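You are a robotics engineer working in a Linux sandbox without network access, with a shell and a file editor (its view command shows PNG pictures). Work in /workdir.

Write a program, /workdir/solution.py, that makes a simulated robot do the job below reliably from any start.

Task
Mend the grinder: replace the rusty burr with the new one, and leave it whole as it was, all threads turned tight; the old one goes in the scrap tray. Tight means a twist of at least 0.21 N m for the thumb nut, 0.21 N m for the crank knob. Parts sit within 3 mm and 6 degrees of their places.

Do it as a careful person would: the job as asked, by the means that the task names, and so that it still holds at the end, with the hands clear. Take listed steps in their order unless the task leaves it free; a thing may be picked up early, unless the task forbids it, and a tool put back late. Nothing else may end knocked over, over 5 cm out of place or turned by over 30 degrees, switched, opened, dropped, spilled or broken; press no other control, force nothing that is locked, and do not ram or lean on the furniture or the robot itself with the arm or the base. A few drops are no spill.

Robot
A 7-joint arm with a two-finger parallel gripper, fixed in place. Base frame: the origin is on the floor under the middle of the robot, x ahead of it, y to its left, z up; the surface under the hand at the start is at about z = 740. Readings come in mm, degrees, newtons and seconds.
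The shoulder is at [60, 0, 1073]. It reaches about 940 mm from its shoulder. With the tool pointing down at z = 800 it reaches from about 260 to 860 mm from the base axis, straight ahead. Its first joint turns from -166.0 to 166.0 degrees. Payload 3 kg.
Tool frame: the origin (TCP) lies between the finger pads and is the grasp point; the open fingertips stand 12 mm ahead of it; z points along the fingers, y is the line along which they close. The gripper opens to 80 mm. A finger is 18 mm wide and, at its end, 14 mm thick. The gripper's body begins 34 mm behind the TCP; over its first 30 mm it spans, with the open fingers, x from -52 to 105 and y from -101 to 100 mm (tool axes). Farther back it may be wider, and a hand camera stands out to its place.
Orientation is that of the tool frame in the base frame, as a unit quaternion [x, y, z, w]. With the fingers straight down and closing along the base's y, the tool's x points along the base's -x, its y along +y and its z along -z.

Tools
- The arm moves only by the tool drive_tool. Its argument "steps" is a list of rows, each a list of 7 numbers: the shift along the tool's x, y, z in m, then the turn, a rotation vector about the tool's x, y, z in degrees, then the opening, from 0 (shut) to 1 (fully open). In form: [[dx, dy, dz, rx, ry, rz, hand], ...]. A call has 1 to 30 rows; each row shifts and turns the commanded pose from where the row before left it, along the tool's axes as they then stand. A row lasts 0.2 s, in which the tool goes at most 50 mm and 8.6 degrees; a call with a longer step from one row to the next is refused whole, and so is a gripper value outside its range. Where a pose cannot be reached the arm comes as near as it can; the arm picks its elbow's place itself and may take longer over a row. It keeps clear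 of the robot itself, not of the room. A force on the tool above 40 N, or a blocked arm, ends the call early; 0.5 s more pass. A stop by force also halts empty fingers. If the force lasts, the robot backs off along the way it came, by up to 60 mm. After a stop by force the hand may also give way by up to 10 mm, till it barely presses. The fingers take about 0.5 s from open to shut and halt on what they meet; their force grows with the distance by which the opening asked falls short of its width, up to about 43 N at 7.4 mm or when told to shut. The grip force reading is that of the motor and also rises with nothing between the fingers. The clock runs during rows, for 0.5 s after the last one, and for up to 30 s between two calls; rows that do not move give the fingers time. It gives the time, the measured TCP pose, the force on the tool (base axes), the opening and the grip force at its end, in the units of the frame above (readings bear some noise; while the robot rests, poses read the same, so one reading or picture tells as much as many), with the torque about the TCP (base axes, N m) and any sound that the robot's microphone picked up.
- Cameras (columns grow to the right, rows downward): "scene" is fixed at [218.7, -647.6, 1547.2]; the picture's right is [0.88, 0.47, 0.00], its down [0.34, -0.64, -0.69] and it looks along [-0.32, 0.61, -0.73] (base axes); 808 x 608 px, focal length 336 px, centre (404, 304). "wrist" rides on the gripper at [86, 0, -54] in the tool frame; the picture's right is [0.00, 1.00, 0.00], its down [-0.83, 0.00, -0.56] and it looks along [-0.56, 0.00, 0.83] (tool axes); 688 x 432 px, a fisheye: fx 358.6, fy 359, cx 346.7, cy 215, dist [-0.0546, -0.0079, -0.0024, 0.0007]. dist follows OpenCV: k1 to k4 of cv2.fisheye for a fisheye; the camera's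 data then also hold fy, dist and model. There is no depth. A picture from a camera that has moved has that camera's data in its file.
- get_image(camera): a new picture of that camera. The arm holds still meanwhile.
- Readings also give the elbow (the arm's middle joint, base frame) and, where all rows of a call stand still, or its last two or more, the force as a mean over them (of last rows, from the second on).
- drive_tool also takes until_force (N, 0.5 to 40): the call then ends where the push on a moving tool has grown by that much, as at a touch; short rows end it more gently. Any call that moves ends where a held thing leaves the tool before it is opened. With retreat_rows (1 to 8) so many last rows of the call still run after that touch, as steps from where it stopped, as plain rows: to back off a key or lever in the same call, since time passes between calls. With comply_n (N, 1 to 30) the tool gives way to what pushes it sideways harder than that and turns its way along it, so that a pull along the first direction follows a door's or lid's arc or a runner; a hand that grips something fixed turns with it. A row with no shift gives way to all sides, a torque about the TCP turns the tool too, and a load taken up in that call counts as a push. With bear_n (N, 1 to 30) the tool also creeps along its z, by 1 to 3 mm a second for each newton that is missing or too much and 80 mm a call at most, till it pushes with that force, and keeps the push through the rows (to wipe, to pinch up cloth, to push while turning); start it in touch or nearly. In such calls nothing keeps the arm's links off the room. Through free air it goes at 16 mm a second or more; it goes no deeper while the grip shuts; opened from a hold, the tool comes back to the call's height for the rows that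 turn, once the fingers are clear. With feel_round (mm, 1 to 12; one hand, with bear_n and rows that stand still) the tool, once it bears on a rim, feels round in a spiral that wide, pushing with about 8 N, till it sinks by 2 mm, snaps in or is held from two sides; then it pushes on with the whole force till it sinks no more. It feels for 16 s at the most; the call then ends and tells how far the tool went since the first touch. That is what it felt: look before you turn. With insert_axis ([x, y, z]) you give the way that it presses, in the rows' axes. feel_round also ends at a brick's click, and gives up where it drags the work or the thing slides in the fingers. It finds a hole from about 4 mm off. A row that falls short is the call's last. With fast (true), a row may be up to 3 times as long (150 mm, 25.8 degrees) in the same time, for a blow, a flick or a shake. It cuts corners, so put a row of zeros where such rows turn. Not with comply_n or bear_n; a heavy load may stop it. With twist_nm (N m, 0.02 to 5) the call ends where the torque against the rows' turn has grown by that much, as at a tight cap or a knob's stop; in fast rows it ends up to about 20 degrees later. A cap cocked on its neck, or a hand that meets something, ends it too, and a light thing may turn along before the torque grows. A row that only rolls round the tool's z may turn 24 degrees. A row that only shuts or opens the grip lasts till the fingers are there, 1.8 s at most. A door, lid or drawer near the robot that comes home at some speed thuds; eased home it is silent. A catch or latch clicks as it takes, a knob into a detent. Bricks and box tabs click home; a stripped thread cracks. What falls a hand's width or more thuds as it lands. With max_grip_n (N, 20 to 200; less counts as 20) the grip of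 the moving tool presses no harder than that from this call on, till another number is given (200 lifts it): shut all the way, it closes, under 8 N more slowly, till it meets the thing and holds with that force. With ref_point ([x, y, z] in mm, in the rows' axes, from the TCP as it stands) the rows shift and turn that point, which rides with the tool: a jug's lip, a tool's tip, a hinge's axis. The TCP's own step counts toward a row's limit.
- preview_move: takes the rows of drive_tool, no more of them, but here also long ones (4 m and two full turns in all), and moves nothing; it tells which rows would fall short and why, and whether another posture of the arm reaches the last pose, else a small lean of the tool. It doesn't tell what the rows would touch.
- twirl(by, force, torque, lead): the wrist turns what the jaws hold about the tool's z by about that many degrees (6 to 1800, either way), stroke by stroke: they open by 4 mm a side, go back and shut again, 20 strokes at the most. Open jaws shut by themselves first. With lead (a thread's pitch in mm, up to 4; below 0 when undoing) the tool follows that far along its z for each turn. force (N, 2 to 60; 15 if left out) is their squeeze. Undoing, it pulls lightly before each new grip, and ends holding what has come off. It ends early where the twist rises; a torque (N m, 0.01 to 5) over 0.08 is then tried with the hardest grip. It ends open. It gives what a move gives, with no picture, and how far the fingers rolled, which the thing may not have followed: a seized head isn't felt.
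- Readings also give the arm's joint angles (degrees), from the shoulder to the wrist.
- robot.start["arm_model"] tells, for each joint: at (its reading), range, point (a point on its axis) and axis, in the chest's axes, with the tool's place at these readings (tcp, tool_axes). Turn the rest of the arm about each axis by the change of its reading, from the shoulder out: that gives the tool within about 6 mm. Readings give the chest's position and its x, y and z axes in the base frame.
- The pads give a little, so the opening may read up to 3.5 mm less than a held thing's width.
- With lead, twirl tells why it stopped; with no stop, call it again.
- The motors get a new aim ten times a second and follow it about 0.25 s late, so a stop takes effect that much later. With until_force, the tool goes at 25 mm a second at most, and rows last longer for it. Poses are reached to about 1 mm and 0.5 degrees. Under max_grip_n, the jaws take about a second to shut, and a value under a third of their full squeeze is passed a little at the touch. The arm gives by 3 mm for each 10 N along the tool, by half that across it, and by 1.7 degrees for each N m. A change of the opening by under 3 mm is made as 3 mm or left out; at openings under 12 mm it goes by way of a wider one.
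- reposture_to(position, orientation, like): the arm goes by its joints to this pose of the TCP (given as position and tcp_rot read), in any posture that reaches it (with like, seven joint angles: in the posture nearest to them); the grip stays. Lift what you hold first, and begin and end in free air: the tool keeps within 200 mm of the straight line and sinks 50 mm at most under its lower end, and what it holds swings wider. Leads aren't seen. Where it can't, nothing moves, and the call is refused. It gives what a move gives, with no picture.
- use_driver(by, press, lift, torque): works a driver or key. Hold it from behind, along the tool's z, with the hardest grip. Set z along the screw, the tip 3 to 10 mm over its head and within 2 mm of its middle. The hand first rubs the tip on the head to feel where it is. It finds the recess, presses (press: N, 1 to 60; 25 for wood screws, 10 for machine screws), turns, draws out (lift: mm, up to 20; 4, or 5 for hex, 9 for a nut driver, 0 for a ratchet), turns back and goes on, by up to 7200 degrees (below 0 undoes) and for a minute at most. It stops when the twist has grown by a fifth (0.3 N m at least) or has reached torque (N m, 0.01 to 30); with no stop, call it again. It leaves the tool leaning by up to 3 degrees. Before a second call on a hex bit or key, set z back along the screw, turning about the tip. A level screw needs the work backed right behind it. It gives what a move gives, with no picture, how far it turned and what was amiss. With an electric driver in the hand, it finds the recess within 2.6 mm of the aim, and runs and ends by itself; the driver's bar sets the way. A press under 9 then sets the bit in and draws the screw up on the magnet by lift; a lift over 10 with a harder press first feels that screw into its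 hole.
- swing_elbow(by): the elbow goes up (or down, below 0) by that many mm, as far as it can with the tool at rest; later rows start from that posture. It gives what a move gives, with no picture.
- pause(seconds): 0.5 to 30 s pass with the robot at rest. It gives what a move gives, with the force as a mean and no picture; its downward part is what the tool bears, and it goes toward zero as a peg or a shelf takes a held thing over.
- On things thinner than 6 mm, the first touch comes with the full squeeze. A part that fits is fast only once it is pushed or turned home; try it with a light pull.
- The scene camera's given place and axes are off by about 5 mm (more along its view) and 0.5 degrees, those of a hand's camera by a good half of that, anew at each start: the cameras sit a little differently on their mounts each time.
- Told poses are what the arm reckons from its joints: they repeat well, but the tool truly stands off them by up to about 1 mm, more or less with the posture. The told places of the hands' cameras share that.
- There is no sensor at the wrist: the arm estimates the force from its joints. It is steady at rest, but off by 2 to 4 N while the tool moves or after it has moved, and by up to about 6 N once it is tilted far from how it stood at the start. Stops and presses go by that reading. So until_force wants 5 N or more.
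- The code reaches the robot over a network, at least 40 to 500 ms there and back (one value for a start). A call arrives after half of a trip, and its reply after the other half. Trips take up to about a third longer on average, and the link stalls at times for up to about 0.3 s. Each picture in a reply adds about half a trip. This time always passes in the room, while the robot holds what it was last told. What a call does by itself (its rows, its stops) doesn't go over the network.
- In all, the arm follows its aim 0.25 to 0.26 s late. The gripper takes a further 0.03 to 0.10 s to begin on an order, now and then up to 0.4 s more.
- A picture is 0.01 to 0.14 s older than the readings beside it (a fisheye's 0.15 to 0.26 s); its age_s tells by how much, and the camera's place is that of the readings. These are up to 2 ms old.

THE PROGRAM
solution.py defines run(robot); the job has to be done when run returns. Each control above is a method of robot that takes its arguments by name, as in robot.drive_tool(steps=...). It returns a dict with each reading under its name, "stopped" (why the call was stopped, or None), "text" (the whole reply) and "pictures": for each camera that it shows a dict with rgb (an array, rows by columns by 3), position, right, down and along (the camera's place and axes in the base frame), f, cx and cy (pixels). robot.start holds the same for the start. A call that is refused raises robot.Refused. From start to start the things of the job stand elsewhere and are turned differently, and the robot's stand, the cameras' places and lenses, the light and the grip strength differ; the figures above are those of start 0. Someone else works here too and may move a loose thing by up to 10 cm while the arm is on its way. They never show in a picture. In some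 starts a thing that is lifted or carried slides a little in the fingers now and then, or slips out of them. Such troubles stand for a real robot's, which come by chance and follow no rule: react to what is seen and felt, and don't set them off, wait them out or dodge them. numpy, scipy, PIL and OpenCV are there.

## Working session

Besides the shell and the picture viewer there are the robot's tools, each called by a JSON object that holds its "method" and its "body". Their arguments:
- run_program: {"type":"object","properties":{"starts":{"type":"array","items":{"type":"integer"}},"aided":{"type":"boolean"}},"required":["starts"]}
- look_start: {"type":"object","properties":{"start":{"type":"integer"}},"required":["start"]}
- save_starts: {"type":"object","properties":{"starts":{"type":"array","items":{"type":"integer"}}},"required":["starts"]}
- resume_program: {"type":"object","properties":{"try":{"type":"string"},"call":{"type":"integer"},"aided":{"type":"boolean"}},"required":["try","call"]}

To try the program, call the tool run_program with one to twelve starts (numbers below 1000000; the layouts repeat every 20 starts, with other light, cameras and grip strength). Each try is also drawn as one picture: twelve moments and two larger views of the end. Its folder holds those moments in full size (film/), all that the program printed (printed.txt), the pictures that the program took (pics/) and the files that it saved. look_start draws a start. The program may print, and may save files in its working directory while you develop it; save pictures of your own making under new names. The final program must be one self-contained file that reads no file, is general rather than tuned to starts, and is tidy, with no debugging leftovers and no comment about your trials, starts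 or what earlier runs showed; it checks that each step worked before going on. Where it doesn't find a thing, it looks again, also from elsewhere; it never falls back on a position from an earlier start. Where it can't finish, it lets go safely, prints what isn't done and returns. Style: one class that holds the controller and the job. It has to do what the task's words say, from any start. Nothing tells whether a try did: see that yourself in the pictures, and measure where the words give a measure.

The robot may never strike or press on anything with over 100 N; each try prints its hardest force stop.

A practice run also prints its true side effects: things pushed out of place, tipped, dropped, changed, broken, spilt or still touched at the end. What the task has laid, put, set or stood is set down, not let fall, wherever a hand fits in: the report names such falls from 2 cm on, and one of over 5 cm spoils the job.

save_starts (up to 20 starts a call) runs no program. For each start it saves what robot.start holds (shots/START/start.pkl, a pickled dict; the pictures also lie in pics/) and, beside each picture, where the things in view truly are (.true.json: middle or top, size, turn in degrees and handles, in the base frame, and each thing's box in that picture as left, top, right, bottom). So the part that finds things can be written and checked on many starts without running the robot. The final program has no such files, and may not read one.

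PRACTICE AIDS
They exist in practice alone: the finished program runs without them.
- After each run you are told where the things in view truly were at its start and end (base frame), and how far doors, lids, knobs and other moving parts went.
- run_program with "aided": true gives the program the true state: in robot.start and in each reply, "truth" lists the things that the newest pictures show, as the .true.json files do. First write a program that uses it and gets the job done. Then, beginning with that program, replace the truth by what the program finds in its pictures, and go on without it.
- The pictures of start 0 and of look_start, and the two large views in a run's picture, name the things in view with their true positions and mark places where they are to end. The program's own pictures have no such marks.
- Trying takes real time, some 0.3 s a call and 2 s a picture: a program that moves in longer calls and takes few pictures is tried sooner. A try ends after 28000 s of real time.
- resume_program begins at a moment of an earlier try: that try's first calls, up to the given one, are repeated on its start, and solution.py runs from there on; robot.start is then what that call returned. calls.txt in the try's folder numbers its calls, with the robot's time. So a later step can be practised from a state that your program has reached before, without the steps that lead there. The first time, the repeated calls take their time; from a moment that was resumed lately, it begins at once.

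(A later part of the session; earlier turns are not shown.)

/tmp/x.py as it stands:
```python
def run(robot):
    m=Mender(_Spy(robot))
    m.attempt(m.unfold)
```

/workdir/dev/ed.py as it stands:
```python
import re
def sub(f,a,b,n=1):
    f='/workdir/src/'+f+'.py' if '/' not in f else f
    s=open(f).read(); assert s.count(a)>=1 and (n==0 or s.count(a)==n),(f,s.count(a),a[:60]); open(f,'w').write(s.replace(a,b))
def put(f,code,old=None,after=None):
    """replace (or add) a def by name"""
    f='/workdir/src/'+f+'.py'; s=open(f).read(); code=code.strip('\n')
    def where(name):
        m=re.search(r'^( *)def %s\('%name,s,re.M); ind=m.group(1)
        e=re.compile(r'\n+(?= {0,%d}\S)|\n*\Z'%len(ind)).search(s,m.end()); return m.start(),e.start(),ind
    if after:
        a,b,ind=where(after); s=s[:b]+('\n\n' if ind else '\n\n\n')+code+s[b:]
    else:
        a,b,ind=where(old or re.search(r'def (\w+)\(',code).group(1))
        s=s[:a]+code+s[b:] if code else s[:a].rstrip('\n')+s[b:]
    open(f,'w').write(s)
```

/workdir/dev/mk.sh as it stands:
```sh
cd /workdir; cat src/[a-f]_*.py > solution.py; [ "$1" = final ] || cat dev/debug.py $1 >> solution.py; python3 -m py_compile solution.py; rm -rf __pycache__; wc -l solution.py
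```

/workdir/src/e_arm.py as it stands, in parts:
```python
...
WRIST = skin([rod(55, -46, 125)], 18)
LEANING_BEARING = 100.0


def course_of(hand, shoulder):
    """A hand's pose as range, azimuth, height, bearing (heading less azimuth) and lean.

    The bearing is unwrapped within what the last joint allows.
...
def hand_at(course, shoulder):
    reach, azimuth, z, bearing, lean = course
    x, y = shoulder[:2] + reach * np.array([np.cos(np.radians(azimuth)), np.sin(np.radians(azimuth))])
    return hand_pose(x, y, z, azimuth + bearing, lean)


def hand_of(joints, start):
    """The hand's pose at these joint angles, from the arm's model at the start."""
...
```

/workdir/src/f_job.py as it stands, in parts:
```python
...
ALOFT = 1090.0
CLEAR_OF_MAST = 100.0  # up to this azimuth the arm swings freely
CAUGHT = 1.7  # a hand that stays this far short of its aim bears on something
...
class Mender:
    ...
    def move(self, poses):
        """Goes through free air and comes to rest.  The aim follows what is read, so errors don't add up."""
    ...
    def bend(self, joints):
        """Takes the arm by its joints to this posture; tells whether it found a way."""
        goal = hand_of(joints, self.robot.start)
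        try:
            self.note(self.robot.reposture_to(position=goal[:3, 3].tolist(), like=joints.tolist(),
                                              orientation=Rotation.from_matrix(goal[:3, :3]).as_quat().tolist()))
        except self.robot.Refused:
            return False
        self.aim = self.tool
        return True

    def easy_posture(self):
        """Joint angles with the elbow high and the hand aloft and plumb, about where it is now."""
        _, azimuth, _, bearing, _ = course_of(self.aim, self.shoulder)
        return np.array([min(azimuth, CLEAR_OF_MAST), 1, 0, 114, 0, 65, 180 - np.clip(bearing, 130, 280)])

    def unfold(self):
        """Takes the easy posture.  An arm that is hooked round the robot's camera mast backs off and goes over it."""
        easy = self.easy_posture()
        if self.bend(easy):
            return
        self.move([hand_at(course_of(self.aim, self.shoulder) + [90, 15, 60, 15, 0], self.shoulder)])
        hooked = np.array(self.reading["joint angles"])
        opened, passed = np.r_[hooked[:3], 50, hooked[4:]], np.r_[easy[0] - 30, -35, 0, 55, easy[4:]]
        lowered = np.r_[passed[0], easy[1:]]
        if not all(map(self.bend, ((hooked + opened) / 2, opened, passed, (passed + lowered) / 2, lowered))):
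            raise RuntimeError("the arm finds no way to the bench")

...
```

{"method": "run_program", "body": {"starts": [113,133,309,429,313], "aided": true}}

```text
start 113: the program ran to its end; ended at 15 s after 7 calls; force stops 0; side effects: none; picture: runs/050_start113/film.png
truly, at the start (base frame, mm): new burr middle [230.0, 820.0, 755.0], turned 149.0 degrees; ring burr middle [200.0, 678.0, 787.0], turned 0.0 degrees; grinder hopper middle [200.0, 678.0, 822.0], turned 0.0 degrees; bearing bridge middle [200.0, 678.0, 854.0], turned 0.0 degrees; grinder crank middle [200.0, 718.0, 890.0], turned 0.0 degrees; thumb nut middle [134.0, 678.0, 814.0], turned 0.0 degrees; thumb nut middle [266.0, 678.0, 814.0], turned 0.0 degrees; crank knob middle [200.0, 678.0, 884.0], turned 0.0 degrees; scrap tray top [-3.0, 724.0, 744.0], turned -51.0 degrees
truly, at the end (base frame, mm): new burr middle [230.0, 820.0, 755.0], turned 149.0 degrees; ring burr middle [200.0, 678.0, 787.0], turned 0.0 degrees; grinder hopper middle [200.0, 678.0, 822.0], turned 0.0 degrees; bearing bridge middle [200.0, 678.0, 854.0], turned 0.0 degrees; grinder crank middle [200.0, 718.0, 890.0], turned 0.0 degrees; thumb nut middle [134.0, 678.0, 814.0], turned 0.0 degrees; thumb nut middle [266.0, 678.0, 814.0], turned 0.0 degrees; crank knob middle [200.0, 678.0, 884.0], turned 0.0 degrees; rusty burr middle [200.0, 678.0, 793.0], turned 0.0 degrees; scrap tray top [-3.0, 724.0, 744.0], turned -51.0 degrees

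start 133: the program ran to its end; ended at 3 s after 3 calls; force stops 0; side effects: none; picture: runs/050_start133/film.png
truly, at the start (base frame, mm): new burr middle [231.0, 820.0, 755.0], turned 149.0 degrees; ring burr middle [200.0, 678.0, 787.0], turned 0.0 degrees; grinder hopper middle [200.0, 678.0, 822.0], turned 0.0 degrees; bearing bridge middle [200.0, 678.0, 854.0], turned 0.0 degrees; grinder crank middle [200.0, 717.0, 890.0], turned 0.0 degrees; thumb nut middle [134.0, 678.0, 814.0], turned 0.0 degrees; thumb nut middle [266.0, 678.0, 814.0], turned 0.0 degrees; crank knob middle [200.0, 678.0, 884.0], turned 0.0 degrees; rusty burr middle [200.0, 678.0, 793.0], turned 0.0 degrees; scrap tray top [-3.0, 724.0, 744.0], turned -51.0 degrees
truly, at the end (base frame, mm): new burr middle [231.0, 820.0, 755.0], turned 149.0 degrees; ring burr middle [200.0, 678.0, 787.0], turned 0.0 degrees; grinder hopper middle [200.0, 678.0, 822.0], turned 0.0 degrees; bearing bridge middle [200.0, 678.0, 854.0], turned 0.0 degrees; grinder crank middle [200.0, 717.0, 890.0], turned 0.0 degrees; thumb nut middle [134.0, 678.0, 814.0], turned 0.0 degrees; thumb nut middle [266.0, 678.0, 814.0], turned 0.0 degrees; crank knob middle [200.0, 678.0, 884.0], turned 0.0 degrees; rusty burr middle [200.0, 678.0, 793.0], turned 0.0 degrees; scrap tray top [-3.0, 724.0, 744.0], turned -51.0 degrees
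Trouble: the arm finds no way to the bench.

start 309: the program ran to its end; ended at 3 s after 3 calls; force stops 0; side effects: none; picture: runs/050_start309/film.png
truly, at the start (base frame, mm): new burr middle [341.0, 651.0, 755.0], turned 160.0 degrees; ring burr middle [200.0, 578.0, 787.0], turned 0.0 degrees; grinder hopper middle [200.0, 578.0, 822.0], turned 0.0 degrees; bearing bridge middle [200.0, 578.0, 854.0], turned 0.0 degrees; grinder crank middle [200.0, 617.0, 890.0], turned 0.0 degrees; thumb nut middle [134.0, 578.0, 814.0], turned 0.0 degrees; thumb nut middle [266.0, 578.0, 814.0], turned 0.0 degrees; crank knob middle [200.0, 578.0, 884.0], turned 0.0 degrees; scrap tray top [21.0, 649.0, 744.0], turned -115.0 degrees
truly, at the end (base frame, mm): new burr middle [341.0, 651.0, 755.0], turned 160.0 degrees; ring burr middle [200.0, 578.0, 787.0], turned 0.0 degrees; grinder hopper middle [200.0, 578.0, 822.0], turned 0.0 degrees; bearing bridge middle [200.0, 578.0, 854.0], turned 0.0 degrees; grinder crank middle [200.0, 617.0, 890.0], turned 0.0 degrees; thumb nut middle [134.0, 578.0, 814.0], turned 0.0 degrees; thumb nut middle [266.0, 578.0, 814.0], turned 0.0 degrees; crank knob middle [200.0, 578.0, 884.0], turned 0.0 degrees; scrap tray top [21.0, 649.0, 744.0], turned -115.0 degrees
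Trouble: the arm finds no way to the bench.

start 429: the program ran to its end; ended at 14 s after 7 calls; force stops 0; side effects: none; picture: runs/050_start429/film.png
truly, at the start (base frame, mm): new burr middle [341.0, 651.0, 755.0], turned 160.0 degrees; ring burr middle [200.0, 578.0, 787.0], turned 0.0 degrees; grinder hopper middle [200.0, 578.0, 822.0], turned 0.0 degrees; bearing bridge middle [200.0, 578.0, 854.0], turned 0.0 degrees; grinder crank middle [200.0, 618.0, 890.0], turned 0.0 degrees; thumb nut middle [134.0, 578.0, 814.0], turned 0.0 degrees; thumb nut middle [266.0, 578.0, 814.0], turned 0.0 degrees; crank knob middle [200.0, 578.0, 884.0], turned 0.0 degrees; scrap tray top [21.0, 649.0, 744.0], turned -115.0 degrees
truly, at the end (base frame, mm): new burr middle [341.0, 651.0, 755.0], turned 160.0 degrees; ring burr middle [200.0, 578.0, 787.0], turned 0.0 degrees; grinder hopper middle [200.0, 578.0, 822.0], turned 0.0 degrees; bearing bridge middle [200.0, 578.0, 854.0], turned 0.0 degrees; grinder crank middle [200.0, 618.0, 890.0], turned 0.0 degrees; thumb nut middle [134.0, 578.0, 814.0], turned 0.0 degrees; thumb nut middle [266.0, 578.0, 814.0], turned 0.0 degrees; crank knob middle [200.0, 578.0, 884.0], turned 0.0 degrees; rusty burr middle [200.0, 578.0, 793.0], turned 0.0 degrees; scrap tray top [21.0, 649.0, 744.0], turned -115.0 degrees; scrap tray middle [21.0, 649.0, 752.0], turned -25.0 degrees

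start 313: the program ran to its end; ended at 14 s after 7 calls; force stops 0; side effects: none; picture: runs/050_start313/film.png
truly, at the start (base frame, mm): new burr middle [230.0, 820.0, 755.0], turned 149.0 degrees; ring burr middle [200.0, 678.0, 787.0], turned 0.0 degrees; grinder hopper middle [200.0, 678.0, 822.0], turned 0.0 degrees; bearing bridge middle [200.0, 678.0, 854.0], turned 0.0 degrees; grinder crank middle [200.0, 718.0, 890.0], turned 0.0 degrees; thumb nut middle [134.0, 678.0, 814.0], turned 0.0 degrees; thumb nut middle [266.0, 678.0, 814.0], turned 0.0 degrees; crank knob middle [200.0, 678.0, 884.0], turned 0.0 degrees; scrap tray top [-3.0, 724.0, 744.0], turned -51.0 degrees
truly, at the end (base frame, mm): new burr middle [230.0, 820.0, 755.0], turned 149.0 degrees; ring burr middle [200.0, 678.0, 787.0], turned 0.0 degrees; grinder hopper middle [200.0, 678.0, 822.0], turned 0.0 degrees; bearing bridge middle [200.0, 678.0, 854.0], turned 0.0 degrees; grinder crank middle [200.0, 718.0, 890.0], turned 0.0 degrees; thumb nut middle [134.0, 678.0, 814.0], turned 0.0 degrees; thumb nut middle [266.0, 678.0, 814.0], turned 0.0 degrees; crank knob middle [200.0, 678.0, 884.0], turned 0.0 degrees; rusty burr middle [200.0, 678.0, 793.0], turned 0.0 degrees; scrap tray top [-3.0, 724.0, 744.0], turned -51.0 degrees
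```

```bash
cd /workdir && tail -n 12 runs/050_*/joints.txt
```

```text
==> runs/050_start113/joints.txt <==
2 drive_tool [ 55. -25.  70. 110.  24.  80.  89.] [ -65.  -42. 1372.] [-325.  362. 1168.] [-0.7, -1.1, 1.2] 80.0
3 reposture_to [ 54. -24.  71.  80.  23.  80.  89.] [ -65.  -40. 1372.] [-430.  329. 1414.] [-0.3, -1.5, -0.1] 80.0
4 reposture_to [ 55. -24.  71.  50.  23.  79.  89.] [ -64.  -42. 1372.] [-450.  186. 1640.] [-0.4, -3.4, 0.0] 80.0
5 reposture_to [ 67. -35.  -0.  55.   3.  65.  49.] [  16. -106. 1379.] [ 108.  130. 1874.] [0.3, -2.4, 2.2] 80.0
6 reposture_to [ 71. -17.  -1.  85.  -1.  65.  50.] [  56.  -14. 1399.] [ 238.  489. 1548.] [0.8, -1.7, -0.6] 80.0
7 reposture_to [ 66.   1.   4. 114.   0.  65.  50.] [  90.   82. 1388.] [ 251.  525. 1093.] [-0.7, 0.0, 0.5] 80.0

==> runs/050_start133/joints.txt <==
2 drive_tool [ 59. -30.  61. 118.  26.  79.  82.] [ -65.  -69. 1367.] [-274.  364. 1159.] [0.5, 1.2, -0.5] 80.0

==> runs/050_start309/joints.txt <==
2 drive_tool [ 55. -29.  63. 108.  26.  87.  83.] [ -69.  -56. 1368.] [-288.  368. 1214.] [1.6, 2.2, -1.6] 80.0

==> runs/050_start313/joints.txt <==
2 drive_tool [ 50. -29.  74. 115.  28.  76.  85.] [ -86.  -51. 1361.] [-319.  368. 1130.] [-0.5, -0.3, 1.4] 80.0
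3 reposture_to [ 50. -29.  74.  82.  28.  76.  85.] [ -87.  -49. 1361.] [-454.  333. 1386.] [-0.6, 1.8, -0.2] 80.0
4 reposture_to [ 50. -28.  75.  50.  28.  76.  85.] [ -86.  -49. 1361.] [-496.  166. 1622.] [-0.1, 3.5, -1.9] 80.0
5 reposture_to [ 66. -35.  -0.  55.   5.  65.  48.] [  15. -103. 1380.] [ 108.  131. 1874.] [-1.9, 4.7, 0.4] 80.0
6 reposture_to [ 70. -17.  -0.  85.  -0.  65.  50.] [  56.  -13. 1399.] [ 238.  490. 1547.] [-2.4, 2.2, 0.1] 80.0
7 reposture_to [ 65.   1.   5. 114.  -0.  65.  50.] [  90.   82. 1388.] [ 251.  525. 1093.] [-0.5, -0.8, 0.9] 80.0

==> runs/050_start429/joints.txt <==
2 drive_tool [ 51. -28.  77. 117.  28.  72.  87.] [ -84.  -51. 1362.] [-334.  355. 1106.] [1.7, 0.4, -0.7] 79.9
3 reposture_to [ 51. -28.  77.  83.  28.  73.  87.] [ -85.  -51. 1361.] [-477.  320. 1377.] [1.6, -2.7, -2.5] 79.9
4 reposture_to [ 52. -28.  76.  50.  28.  72.  87.] [ -83.  -51. 1362.] [-509.  147. 1630.] [-0.3, 0.1, -1.3] 79.9
5 reposture_to [ 68. -35.  -0.  55.   2.  65.  49.] [  18. -104. 1380.] [ 107.  130. 1874.] [0.6, -2.9, -2.3] 79.9
6 reposture_to [ 71. -17.  -1.  84.  -0.  65.  50.] [  57.  -13. 1399.] [ 238.  490. 1548.] [0.5, -2.0, -1.2] 79.9
7 reposture_to [ 66.   1.   4. 114.   0.  65.  50.] [  91.   83. 1387.] [ 250.  525. 1093.] [0.3, 0.9, 0.5] 79.9
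```

```bash
cd /workdir && cat > /tmp/e.py <<'E'
exec(open('dev/ed.py').read())
sub('f_job','self.move([hand_at(course_of(self.aim, self.shoulder) + [90, 15, 60, 15, 0], self.shoulder)])','self.move([hand_at([580, BEHIND_MAST, ALOFT + 80, 100, 0], self.shoulder)])')
sub('f_job','CLEAR_OF_MAST = 100.0  # up to this azimuth the arm swings freely','BEFORE_MAST, BEHIND_MAST = 100.0, 160.0  # azimuths on either side of the robot\'s camera mast')
sub('f_job','CLEAR_OF_MAST','BEFORE_MAST',0)
E
python3 /tmp/e.py; sh dev/mk.sh "/tmp/x.py"
```

```text
1614 solution.py
```

{"method": "run_program", "body": {"starts": [113,133,309,429,313], "aided": true}}

```text
start 113: the program ran to its end; ended at 15 s after 7 calls; force stops 0; side effects: none; picture: runs/051_start113/film.png
truly, at the start (base frame, mm): new burr middle [230.0, 820.0, 755.0], turned 149.0 degrees; ring burr middle [200.0, 678.0, 787.0], turned 0.0 degrees; grinder hopper middle [200.0, 678.0, 822.0], turned 0.0 degrees; bearing bridge middle [200.0, 678.0, 854.0], turned 0.0 degrees; grinder crank middle [200.0, 718.0, 890.0], turned 0.0 degrees; thumb nut middle [134.0, 678.0, 814.0], turned 0.0 degrees; thumb nut middle [266.0, 678.0, 814.0], turned 0.0 degrees; crank knob middle [200.0, 678.0, 884.0], turned 0.0 degrees; scrap tray top [-3.0, 724.0, 744.0], turned -51.0 degrees
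truly, at the end (base frame, mm): new burr middle [230.0, 820.0, 755.0], turned 149.0 degrees; ring burr middle [200.0, 678.0, 787.0], turned 0.0 degrees; grinder hopper middle [200.0, 678.0, 822.0], turned 0.0 degrees; bearing bridge middle [200.0, 678.0, 854.0], turned 0.0 degrees; grinder crank middle [200.0, 718.0, 890.0], turned 0.0 degrees; thumb nut middle [134.0, 678.0, 814.0], turned 0.0 degrees; thumb nut middle [266.0, 678.0, 814.0], turned 0.0 degrees; crank knob middle [200.0, 678.0, 884.0], turned 0.0 degrees; rusty burr middle [200.0, 678.0, 793.0], turned 0.0 degrees; scrap tray top [-3.0, 724.0, 744.0], turned -51.0 degrees

start 133: the program ran to its end; ended at 14 s after 7 calls; force stops 0; side effects: none; picture: runs/051_start133/film.png
truly, at the start (base frame, mm): new burr middle [231.0, 820.0, 755.0], turned 149.0 degrees; ring burr middle [200.0, 678.0, 787.0], turned 0.0 degrees; grinder hopper middle [200.0, 678.0, 822.0], turned 0.0 degrees; bearing bridge middle [200.0, 678.0, 854.0], turned 0.0 degrees; grinder crank middle [200.0, 717.0, 890.0], turned 0.0 degrees; thumb nut middle [134.0, 678.0, 814.0], turned 0.0 degrees; thumb nut middle [266.0, 678.0, 814.0], turned 0.0 degrees; crank knob middle [200.0, 678.0, 884.0], turned 0.0 degrees; rusty burr middle [200.0, 678.0, 793.0], turned 0.0 degrees; scrap tray top [-3.0, 724.0, 744.0], turned -51.0 degrees
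truly, at the end (base frame, mm): new burr middle [231.0, 820.0, 755.0], turned 149.0 degrees; ring burr middle [200.0, 678.0, 787.0], turned 0.0 degrees; grinder hopper middle [200.0, 678.0, 822.0], turned 0.0 degrees; bearing bridge middle [200.0, 678.0, 854.0], turned 0.0 degrees; grinder crank middle [200.0, 717.0, 890.0], turned 0.0 degrees; thumb nut middle [134.0, 678.0, 814.0], turned 0.0 degrees; thumb nut middle [266.0, 678.0, 814.0], turned 0.0 degrees; crank knob middle [200.0, 678.0, 884.0], turned 0.0 degrees; rusty burr middle [200.0, 678.0, 793.0], turned 0.0 degrees; scrap tray top [-3.0, 724.0, 744.0], turned -51.0 degrees

start 309: the program ran to its end; ended at 17 s after 7 calls; force stops 0; side effects: none; picture: runs/051_start309/film.png
truly, at the start (base frame, mm): new burr middle [341.0, 651.0, 755.0], turned 160.0 degrees; ring burr middle [200.0, 578.0, 787.0], turned 0.0 degrees; grinder hopper middle [200.0, 578.0, 822.0], turned 0.0 degrees; bearing bridge middle [200.0, 578.0, 854.0], turned 0.0 degrees; grinder crank middle [200.0, 617.0, 890.0], turned 0.0 degrees; thumb nut middle [134.0, 578.0, 814.0], turned 0.0 degrees; thumb nut middle [266.0, 578.0, 814.0], turned 0.0 degrees; crank knob middle [200.0, 578.0, 884.0], turned 0.0 degrees; scrap tray top [21.0, 649.0, 744.0], turned -115.0 degrees
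truly, at the end (base frame, mm): new burr middle [341.0, 651.0, 755.0], turned 160.0 degrees; ring burr middle [200.0, 578.0, 787.0], turned 0.0 degrees; grinder hopper middle [200.0, 578.0, 822.0], turned 0.0 degrees; bearing bridge middle [200.0, 578.0, 854.0], turned 0.0 degrees; grinder crank middle [200.0, 617.0, 890.0], turned 0.0 degrees; thumb nut middle [134.0, 578.0, 814.0], turned 0.0 degrees; thumb nut middle [266.0, 578.0, 814.0], turned 0.0 degrees; crank knob middle [200.0, 578.0, 884.0], turned 0.0 degrees; rusty burr middle [200.0, 578.0, 793.0], turned 0.0 degrees; scrap tray top [21.0, 649.0, 744.0], turned -115.0 degrees; scrap tray middle [21.0, 649.0, 752.0], turned -25.0 degrees

start 429: the program ran to its end; ended at 16 s after 7 calls; force stops 0; side effects: none; picture: runs/051_start429/film.png
truly, at the start (base frame, mm): new burr middle [341.0, 651.0, 755.0], turned 160.0 degrees; ring burr middle [200.0, 578.0, 787.0], turned 0.0 degrees; grinder hopper middle [200.0, 578.0, 822.0], turned 0.0 degrees; bearing bridge middle [200.0, 578.0, 854.0], turned 0.0 degrees; grinder crank middle [200.0, 618.0, 890.0], turned 0.0 degrees; thumb nut middle [134.0, 578.0, 814.0], turned 0.0 degrees; thumb nut middle [266.0, 578.0, 814.0], turned 0.0 degrees; crank knob middle [200.0, 578.0, 884.0], turned 0.0 degrees; scrap tray top [21.0, 649.0, 744.0], turned -115.0 degrees
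truly, at the end (base frame, mm): new burr middle [341.0, 651.0, 755.0], turned 160.0 degrees; ring burr middle [200.0, 578.0, 787.0], turned 0.0 degrees; grinder hopper middle [200.0, 578.0, 822.0], turned 0.0 degrees; bearing bridge middle [200.0, 578.0, 854.0], turned 0.0 degrees; grinder crank middle [200.0, 618.0, 890.0], turned 0.0 degrees; thumb nut middle [134.0, 578.0, 814.0], turned 0.0 degrees; thumb nut middle [266.0, 578.0, 814.0], turned 0.0 degrees; crank knob middle [200.0, 578.0, 884.0], turned 0.0 degrees; rusty burr middle [200.0, 578.0, 793.0], turned 0.0 degrees; scrap tray top [21.0, 649.0, 744.0], turned -115.0 degrees; scrap tray middle [21.0, 649.0, 752.0], turned -25.0 degrees

start 313: the program ran to its end; ended at 15 s after 7 calls; force stops 0; side effects: none; picture: runs/051_start313/film.png
truly, at the start (base frame, mm): new burr middle [230.0, 820.0, 755.0], turned 149.0 degrees; ring burr middle [200.0, 678.0, 787.0], turned 0.0 degrees; grinder hopper middle [200.0, 678.0, 822.0], turned 0.0 degrees; bearing bridge middle [200.0, 678.0, 854.0], turned 0.0 degrees; grinder crank middle [200.0, 718.0, 890.0], turned 0.0 degrees; thumb nut middle [134.0, 678.0, 814.0], turned 0.0 degrees; thumb nut middle [266.0, 678.0, 814.0], turned 0.0 degrees; crank knob middle [200.0, 678.0, 884.0], turned 0.0 degrees; scrap tray top [-3.0, 724.0, 744.0], turned -51.0 degrees
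truly, at the end (base frame, mm): new burr middle [230.0, 820.0, 755.0], turned 149.0 degrees; ring burr middle [200.0, 678.0, 787.0], turned 0.0 degrees; grinder hopper middle [200.0, 678.0, 822.0], turned 0.0 degrees; bearing bridge middle [200.0, 678.0, 854.0], turned 0.0 degrees; grinder crank middle [200.0, 718.0, 890.0], turned 0.0 degrees; thumb nut middle [134.0, 678.0, 814.0], turned 0.0 degrees; thumb nut middle [266.0, 678.0, 814.0], turned 0.0 degrees; crank knob middle [200.0, 678.0, 884.0], turned 0.0 degrees; rusty burr middle [200.0, 678.0, 793.0], turned 0.0 degrees; scrap tray top [-3.0, 724.0, 744.0], turned -51.0 degrees
```

```bash
cd /workdir && tail -n 12 runs/051_*/joints.txt
```

```text
==> runs/051_start113/joints.txt <==
2 drive_tool [ 56. -20.  93. 100.  20.  80.  66.] [ -72.  -48. 1368.] [-485.  197. 1169.] [0.9, -1.7, 0.1] 80.0
3 reposture_to [ 56. -20.  93.  75.  21.  80.  66.] [ -72.  -49. 1368.] [-553.  150. 1375.] [-0.9, -2.0, 0.3] 80.0
4 reposture_to [ 55. -21.  93.  49.  22.  80.  65.] [ -74.  -49. 1367.] [-537.   56. 1576.] [-0.2, -3.0, -1.3] 80.0
5 reposture_to [ 68. -35.  -0.  55.   3.  65.  49.] [  17. -105. 1379.] [ 108.  130. 1874.] [3.0, -2.3, 3.8] 80.0
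6 reposture_to [ 71. -17.  -1.  85.  -0.  65.  50.] [  56.  -14. 1399.] [ 239.  490. 1548.] [1.3, -3.2, 1.5] 80.0
7 reposture_to [ 66.   1.   4. 114.  -0.  65.  50.] [  91.   83. 1387.] [ 251.  525. 1092.] [0.0, 0.0, -0.3] 80.0

==> runs/051_start133/joints.txt <==
2 drive_tool [ 48. -58.  73.  95.  56. 101.  44.] [-171. -138. 1258.] [-485.  198. 1170.] [1.2, 1.1, 0.1] 80.0
3 reposture_to [ 51. -50.  81.  74.  46.  96.  48.] [-153. -131. 1284.] [-581.   89. 1259.] [1.8, 1.0, -1.3] 80.0
4 reposture_to [ 48. -58.  74.  50.  55. 101.  44.] [-170. -139. 1259.] [-628.  -62. 1323.] [1.0, 0.0, 0.8] 80.0
5 reposture_to [ 67. -35.  -0.  55.   3.  65.  49.] [  16. -105. 1379.] [ 108.  130. 1874.] [-1.2, 1.9, 0.1] 80.0
6 reposture_to [ 71. -17.  -1.  84.  -0.  65.  50.] [  57.  -13. 1399.] [ 239.  490. 1548.] [1.4, 1.8, 0.3] 80.0
7 reposture_to [ 66.   1.   4. 114.   0.  65.  50.] [  91.   83. 1388.] [ 251.  525. 1092.] [1.3, 0.5, 0.4] 80.0

==> runs/051_start309/joints.txt <==
2 drive_tool [ 53. -44.  81.  97.  43.  91.  51.] [-131. -117. 1311.] [-486.  198. 1171.] [0.7, 0.1, -3.8] 80.0
3 reposture_to [ 53. -42.  82.  74.  42.  90.  52.] [-128. -114. 1314.] [-574.  102. 1313.] [0.2, 1.5, -1.0] 80.0
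4 reposture_to [ 53. -43.  82.  50.  42.  91.  52.] [-131. -116. 1312.] [-602.  -43. 1437.] [0.9, 1.6, -1.0] 80.0
5 reposture_to [ 68. -35.  -0.  55.   3.  65.  49.] [  18. -105. 1379.] [ 108.  130. 1874.] [-2.5, 0.8, -0.8] 80.0
6 reposture_to [ 71. -17.  -1.  85.  -0.  65.  50.] [  56.  -13. 1399.] [ 238.  490. 1548.] [-0.9, 0.4, -1.1] 80.0
7 reposture_to [ 66.   1.   4. 114.  -0.  65.  50.] [  90.   82. 1388.] [ 252.  525. 1094.] [-1.6, 0.8, -0.4] 80.0

==> runs/051_start313/joints.txt <==
2 drive_tool [ 56. -26.  90.  99.  26.  82.  62.] [ -84.  -67. 1358.] [-485.  198. 1171.] [-0.9, -0.6, 0.6] 80.0
3 reposture_to [ 56. -25.  90.  74.  25.  82.  62.] [ -84.  -66. 1358.] [-558.  136. 1364.] [-0.1, 0.7, -0.9] 80.0
4 reposture_to [ 56. -25.  90.  50.  26.  82.  62.] [ -84.  -67. 1358.] [-554.   26. 1550.] [0.2, 2.2, -2.4] 80.0
5 reposture_to [ 66. -35.  -0.  55.   4.  65.  48.] [  15. -104. 1379.] [ 108.  131. 1874.] [-3.2, 4.4, -0.1] 80.0
6 reposture_to [ 71. -17.  -1.  85.  -1.  65.  50.] [  57.  -13. 1399.] [ 238.  491. 1547.] [-2.5, 2.4, 2.2] 80.0
7 reposture_to [ 66.   1.   4. 114.  -0.  65.  50.] [  90.   82. 1388.] [ 251.  525. 1092.] [-1.6, 0.4, 0.6] 80.0

==> runs/051_start429/joints.txt <==
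2 drive_tool [ 56. -24.  91.  99.  24.  81.  64.] [ -80.  -60. 1362.] [-485.  198. 1170.] [1.1, -0.5, -1.1] 79.9
3 reposture_to [ 56. -24.  91.  74.  24.  81.  64.] [ -80.  -60. 1362.] [-557.  141. 1369.] [-0.1, -0.4, -1.3] 79.9
4 reposture_to [ 55. -24.  92.  49.  24.  82.  64.] [ -83.  -59. 1361.] [-548.   38. 1560.] [-0.3, -2.1, -0.6] 79.9
5 reposture_to [ 68. -35.  -0.  55.   3.  65.  49.] [  17. -105. 1379.] [ 108.  130. 1874.] [0.4, -3.2, -1.2] 79.9
6 reposture_to [ 71. -17.  -0.  84.  -1.  65.  50.] [  56.  -13. 1399.] [ 238.  490. 1547.] [0.0, -3.7, -0.8] 79.9
7 reposture_to [ 65.   1.   5. 114.  -0.  65.  50.] [  90.   82. 1388.] [ 252.  525. 1093.] [0.0, -0.7, -1.6] 79.9
```

```bash
cd /workdir && cat > /tmp/e.py <<'E'
exec(open('dev/ed.py').read())
put('f_job','''
    def unfold(self):
        """Takes the easy posture.  An arm that is hooked round the mast backs off and goes over the top of it."""
        if not self.bend(self.easy_posture()) and course_of(self.aim, self.shoulder)[1] > BEFORE_MAST:
            self.move([hand_of(OVER_MAST[0], self.robot.start)])
            if not all(self.bend(joints) for joints in OVER_MAST):
                raise RuntimeError("the arm finds no way past the mast")
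''')
sub('f_job','BEFORE_MAST, BEHIND_MAST = 100.0, 160.0  # azimuths on either side of the robot\'s camera mast\n','')
sub('e_arm','LEANING_BEARING = 100.0\n','''LEANING_BEARING = 100.0
# The robot has a camera mast at its rear left: the azimuth that is clear of it, and joint angles that lead over it.
BEFORE_MAST = 100.0
OVER_MAST = ((55, -22, 92, 100, 22, 80, 65), (55, -22, 92, 50, 22, 80, 65), (70, -35, 0, 55, 0, 65, 50),
             (70, -17, 0, 85, 0, 65, 50), (70, 1, 0, 114, 0, 65, 50))
''')
sub('f_job','like=joints.tolist()','like=[float(angle) for angle in joints]')
sub('f_job','return np.array([min(azimuth, BEFORE_MAST), 1, 0, 114, 0, 65, 180 - np.clip(bearing, 130, 280)])','return min(azimuth, BEFORE_MAST), 1, 0, 114, 0, 65, 180 - np.clip(bearing, 130, 280)')
E
python3 /tmp/e.py; sh dev/mk.sh "/tmp/x.py"; awk 'length>120' src/*.py
```

```text
1612 solution.py
```

{"method": "run_program", "body": {"starts": [133,309,429], "aided": true}}

```text
start 133: the program ran to its end; ended at 15 s after 7 calls; force stops 0; side effects: none; picture: runs/052_start133/film.png
truly, at the start (base frame, mm): new burr middle [231.0, 820.0, 755.0], turned 149.0 degrees; ring burr middle [200.0, 678.0, 787.0], turned 0.0 degrees; grinder hopper middle [200.0, 678.0, 822.0], turned 0.0 degrees; bearing bridge middle [200.0, 678.0, 854.0], turned 0.0 degrees; grinder crank middle [200.0, 717.0, 890.0], turned 0.0 degrees; thumb nut middle [134.0, 678.0, 814.0], turned 0.0 degrees; thumb nut middle [266.0, 678.0, 814.0], turned 0.0 degrees; crank knob middle [200.0, 678.0, 884.0], turned 0.0 degrees; rusty burr middle [200.0, 678.0, 793.0], turned 0.0 degrees; scrap tray top [-3.0, 724.0, 744.0], turned -51.0 degrees
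truly, at the end (base frame, mm): new burr middle [231.0, 820.0, 755.0], turned 149.0 degrees; ring burr middle [200.0, 678.0, 787.0], turned 0.0 degrees; grinder hopper middle [200.0, 678.0, 822.0], turned 0.0 degrees; bearing bridge middle [200.0, 678.0, 854.0], turned 0.0 degrees; grinder crank middle [200.0, 717.0, 890.0], turned 0.0 degrees; thumb nut middle [134.0, 678.0, 814.0], turned 0.0 degrees; thumb nut middle [266.0, 678.0, 814.0], turned 0.0 degrees; crank knob middle [200.0, 678.0, 884.0], turned 0.0 degrees; rusty burr middle [200.0, 678.0, 793.0], turned 0.0 degrees; scrap tray top [-3.0, 724.0, 744.0], turned -51.0 degrees

start 309: the program ran to its end; ended at 17 s after 7 calls; force stops 0; side effects: none; picture: runs/052_start309/film.png
truly, at the start (base frame, mm): new burr middle [341.0, 651.0, 755.0], turned 160.0 degrees; ring burr middle [200.0, 578.0, 787.0], turned 0.0 degrees; grinder hopper middle [200.0, 578.0, 822.0], turned 0.0 degrees; bearing bridge middle [200.0, 578.0, 854.0], turned 0.0 degrees; grinder crank middle [200.0, 617.0, 890.0], turned 0.0 degrees; thumb nut middle [134.0, 578.0, 814.0], turned 0.0 degrees; thumb nut middle [266.0, 578.0, 814.0], turned 0.0 degrees; crank knob middle [200.0, 578.0, 884.0], turned 0.0 degrees; scrap tray top [21.0, 649.0, 744.0], turned -115.0 degrees
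truly, at the end (base frame, mm): new burr middle [341.0, 651.0, 755.0], turned 160.0 degrees; ring burr middle [200.0, 578.0, 787.0], turned 0.0 degrees; grinder hopper middle [200.0, 578.0, 822.0], turned 0.0 degrees; bearing bridge middle [200.0, 578.0, 854.0], turned 0.0 degrees; grinder crank middle [200.0, 617.0, 890.0], turned 0.0 degrees; thumb nut middle [134.0, 578.0, 814.0], turned 0.0 degrees; thumb nut middle [266.0, 578.0, 814.0], turned 0.0 degrees; crank knob middle [200.0, 578.0, 884.0], turned 0.0 degrees; rusty burr middle [200.0, 578.0, 793.0], turned 0.0 degrees; scrap tray top [21.0, 649.0, 744.0], turned -115.0 degrees; scrap tray middle [21.0, 649.0, 752.0], turned -25.0 degrees

start 429: the program ran to its end; ended at 16 s after 7 calls; force stops 0; side effects: none; picture: runs/052_start429/film.png
truly, at the start (base frame, mm): new burr middle [341.0, 651.0, 755.0], turned 160.0 degrees; ring burr middle [200.0, 578.0, 787.0], turned 0.0 degrees; grinder hopper middle [200.0, 578.0, 822.0], turned 0.0 degrees; bearing bridge middle [200.0, 578.0, 854.0], turned 0.0 degrees; grinder crank middle [200.0, 618.0, 890.0], turned 0.0 degrees; thumb nut middle [134.0, 578.0, 814.0], turned 0.0 degrees; thumb nut middle [266.0, 578.0, 814.0], turned 0.0 degrees; crank knob middle [200.0, 578.0, 884.0], turned 0.0 degrees; scrap tray top [21.0, 649.0, 744.0], turned -115.0 degrees
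truly, at the end (base frame, mm): new burr middle [341.0, 651.0, 755.0], turned 160.0 degrees; ring burr middle [200.0, 578.0, 787.0], turned 0.0 degrees; grinder hopper middle [200.0, 578.0, 822.0], turned 0.0 degrees; bearing bridge middle [200.0, 578.0, 854.0], turned 0.0 degrees; grinder crank middle [200.0, 618.0, 890.0], turned 0.0 degrees; thumb nut middle [134.0, 578.0, 814.0], turned 0.0 degrees; thumb nut middle [266.0, 578.0, 814.0], turned 0.0 degrees; crank knob middle [200.0, 578.0, 884.0], turned 0.0 degrees; rusty burr middle [200.0, 578.0, 793.0], turned 0.0 degrees; scrap tray top [21.0, 649.0, 744.0], turned -115.0 degrees; scrap tray middle [21.0, 649.0, 752.0], turned -25.0 degrees
```

```bash
cd /workdir && tail -n 12 runs/052_*/joints.txt; grep -n '==' runs/044_start114/log.txt | tail -14;  grep -n '==' runs/044_start116/log.txt | tail -12
```

```text
==> runs/052_start133/joints.txt <==
2 drive_tool [ 50. -50.  78.  97.  49.  95.  48.] [-152. -126. 1288.] [-478.  213. 1167.] [1.7, 1.6, 0.0] 80.0
3 reposture_to [ 55. -22.  92. 100.  22.  80.  64.] [ -78.  -54. 1364.] [-478.  212. 1166.] [1.5, 1.6, -0.3] 80.0
4 reposture_to [ 56. -23.  91.  50.  23.  80.  65.] [ -77.  -54. 1364.] [-542.   60. 1569.] [-1.0, -0.9, -2.1] 80.0
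5 reposture_to [ 66. -35.  -0.  55.   4.  65.  48.] [  16. -104. 1380.] [ 109.  130. 1874.] [-1.0, 1.3, -1.3] 80.0
6 reposture_to [ 71. -17.  -1.  85.  -0.  65.  50.] [  57.  -13. 1399.] [ 239.  492. 1543.] [1.4, 0.6, 0.1] 80.0
7 reposture_to [ 66.   1.   4. 114.  -0.  65.  50.] [  90.   82. 1388.] [ 251.  525. 1093.] [2.1, 0.9, 1.0] 80.0

==> runs/052_start309/joints.txt <==
2 drive_tool [ 55. -26.  90. 100.  26.  82.  62.] [ -87.  -65. 1357.] [-478.  211. 1167.] [0.2, 1.7, -0.5] 80.0
3 reposture_to [ 55. -23.  92. 100.  23.  80.  64.] [ -79.  -54. 1363.] [-478.  212. 1166.] [0.8, 0.9, -1.7] 80.0
4 reposture_to [ 55. -23.  91.  50.  23.  80.  65.] [ -79.  -53. 1364.] [-541.   59. 1569.] [0.6, 1.2, -2.4] 80.0
5 reposture_to [ 66. -35.  -0.  55.   5.  65.  48.] [  14. -104. 1379.] [ 108.  131. 1874.] [-0.6, 0.9, -1.0] 80.0
6 reposture_to [ 71. -17.  -1.  85.  -0.  65.  50.] [  57.  -12. 1399.] [ 239.  492. 1543.] [0.6, 0.5, 0.8] 80.0
7 reposture_to [ 66.   1.   4. 114.   0.  65.  50.] [  90.   81. 1388.] [ 251.  525. 1094.] [1.2, 0.5, -2.2] 80.0

==> runs/052_start429/joints.txt <==
2 drive_tool [ 55. -23.  92. 100.  23.  81.  64.] [ -81.  -56. 1362.] [-478.  212. 1166.] [1.3, -1.0, -0.7] 79.9
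3 reposture_to [ 55. -23.  92. 100.  23.  81.  64.] [ -81.  -56. 1362.] [-478.  212. 1166.] [1.2, -1.0, -0.8] 79.9
4 reposture_to [ 54. -23.  91.  49.  24.  81.  64.] [ -80.  -53. 1363.] [-542.   59. 1569.] [0.2, -1.2, -0.3] 79.9
5 reposture_to [ 67. -35.  -0.  55.   3.  65.  49.] [  16. -106. 1379.] [ 108.  130. 1874.] [0.0, -2.1, -2.0] 79.9
6 reposture_to [ 71. -17.  -1.  85.  -0.  65.  50.] [  56.  -14. 1399.] [ 239.  492. 1543.] [0.0, -3.7, -0.9] 79.9
7 reposture_to [ 66.   1.   4. 114.   0.  65.  50.] [  90.   81. 1388.] [ 251.  524. 1093.] [-1.4, -0.9, -0.2] 79.9
76:== hunt new burr #226 t=586 cpu=34
103:== persist put_on ring #278 t=722 cpu=76
116:== persist put_on hopper #298 t=756 cpu=78
129:== persist put_on left nut #318 t=791 cpu=82
146:== persist put_on right nut #379 t=964 cpu=84
159:== persist tighten right nut #425 t=1091 cpu=86
163:== persist tighten left nut #443 t=1124 cpu=86
167:== persist tighten right nut #462 t=1158 cpu=86
171:== persist put_on bridge #480 t=1194 cpu=86
186:== persist put_on crank #502 t=1228 cpu=89
199:== persist put_on knob #522 t=1261 cpu=92
212:== persist tighten knob #551 t=1342 cpu=94
216:== persist scrap rusty burr #577 t=1400 cpu=94
225:== persist look_over #598 t=1443 cpu=97
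111:== persist put_on hopper #287 t=737 cpu=41
124:== persist put_on left nut #307 t=774 cpu=46
141:== persist put_on right nut #373 t=967 cpu=47
154:== persist tighten right nut #419 t=1111 cpu=49
158:== persist tighten left nut #437 t=1151 cpu=49
162:== persist tighten right nut #456 t=1193 cpu=49
166:== persist put_on bridge #475 t=1232 cpu=50
181:== persist put_on crank #497 t=1269 cpu=53
198:== persist put_on knob #521 t=1311 cpu=55
211:== persist tighten knob #550 t=1397 cpu=57
215:== persist scrap rusty burr #574 t=1459 cpu=57
223:== persist look_over #593 t=1497 cpu=60
```

```bash
cd /workdir; ls; ls src dev runs | head -100; wc -l src/*.py; cat dev/mk.sh
```

```text
dev
pics
runs
shots
solution.py
src
start0
dev:
a.png
b.png
bak
bundle.py
cal.pkl
core.py
debug.py
drop.py
e1.py
e2.py
e3.py
e4.py
e5.py
ed.py
g1.py
g10.py
g11.py
g12.py
g13.py
g14.py
g15.py
g16.py
g17.py
g18.py
g19.py
g2.py
g20.py
g21.py
g22.py
g23.py
g24.py
g25.py
g26.py
g27.py
g28.py
g29.py
g3.py
g30.py
g31.py
g4.py
g40.py
g5.py
g6.py
g7.py
g8.py
g9.py
hv.py
kin.py
kin2.py
kin3.py
l.sh
lib0.py
m0.png
m12.png
m18.png
m6.png
mk.sh
mont.py
rec.py
resume.py
s.png
v.py
vis0.py

runs:
002_start0
003_start0
004_start0
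005_start0
006_start0
007_start0
008_start0
009_start5
010_start0
011_start0
012_start0
013_start0
014_start0
015_start0
015_start1
015_start11
015_start13
015_start16
015_start17
015_start18
015_start19
015_start3
015_start4
015_start5
015_start9
016_start0
016_start13
016_start5
017_start0
017_start13
017_start5
018_start0
018_start13
018_start2
   20 src/a_head.py
  162 src/b_geom.py
   71 src/c_parts.py
  260 src/d_vis.py
  142 src/e_arm.py
  875 src/f_job.py
 1530 total
cd /workdir; cat src/[a-f]_*.py > solution.py; [ "$1" = final ] || cat dev/debug.py $1 >> solution.py; python3 -m py_compile solution.py; rm -rf __pycache__; wc -l solution.py
```

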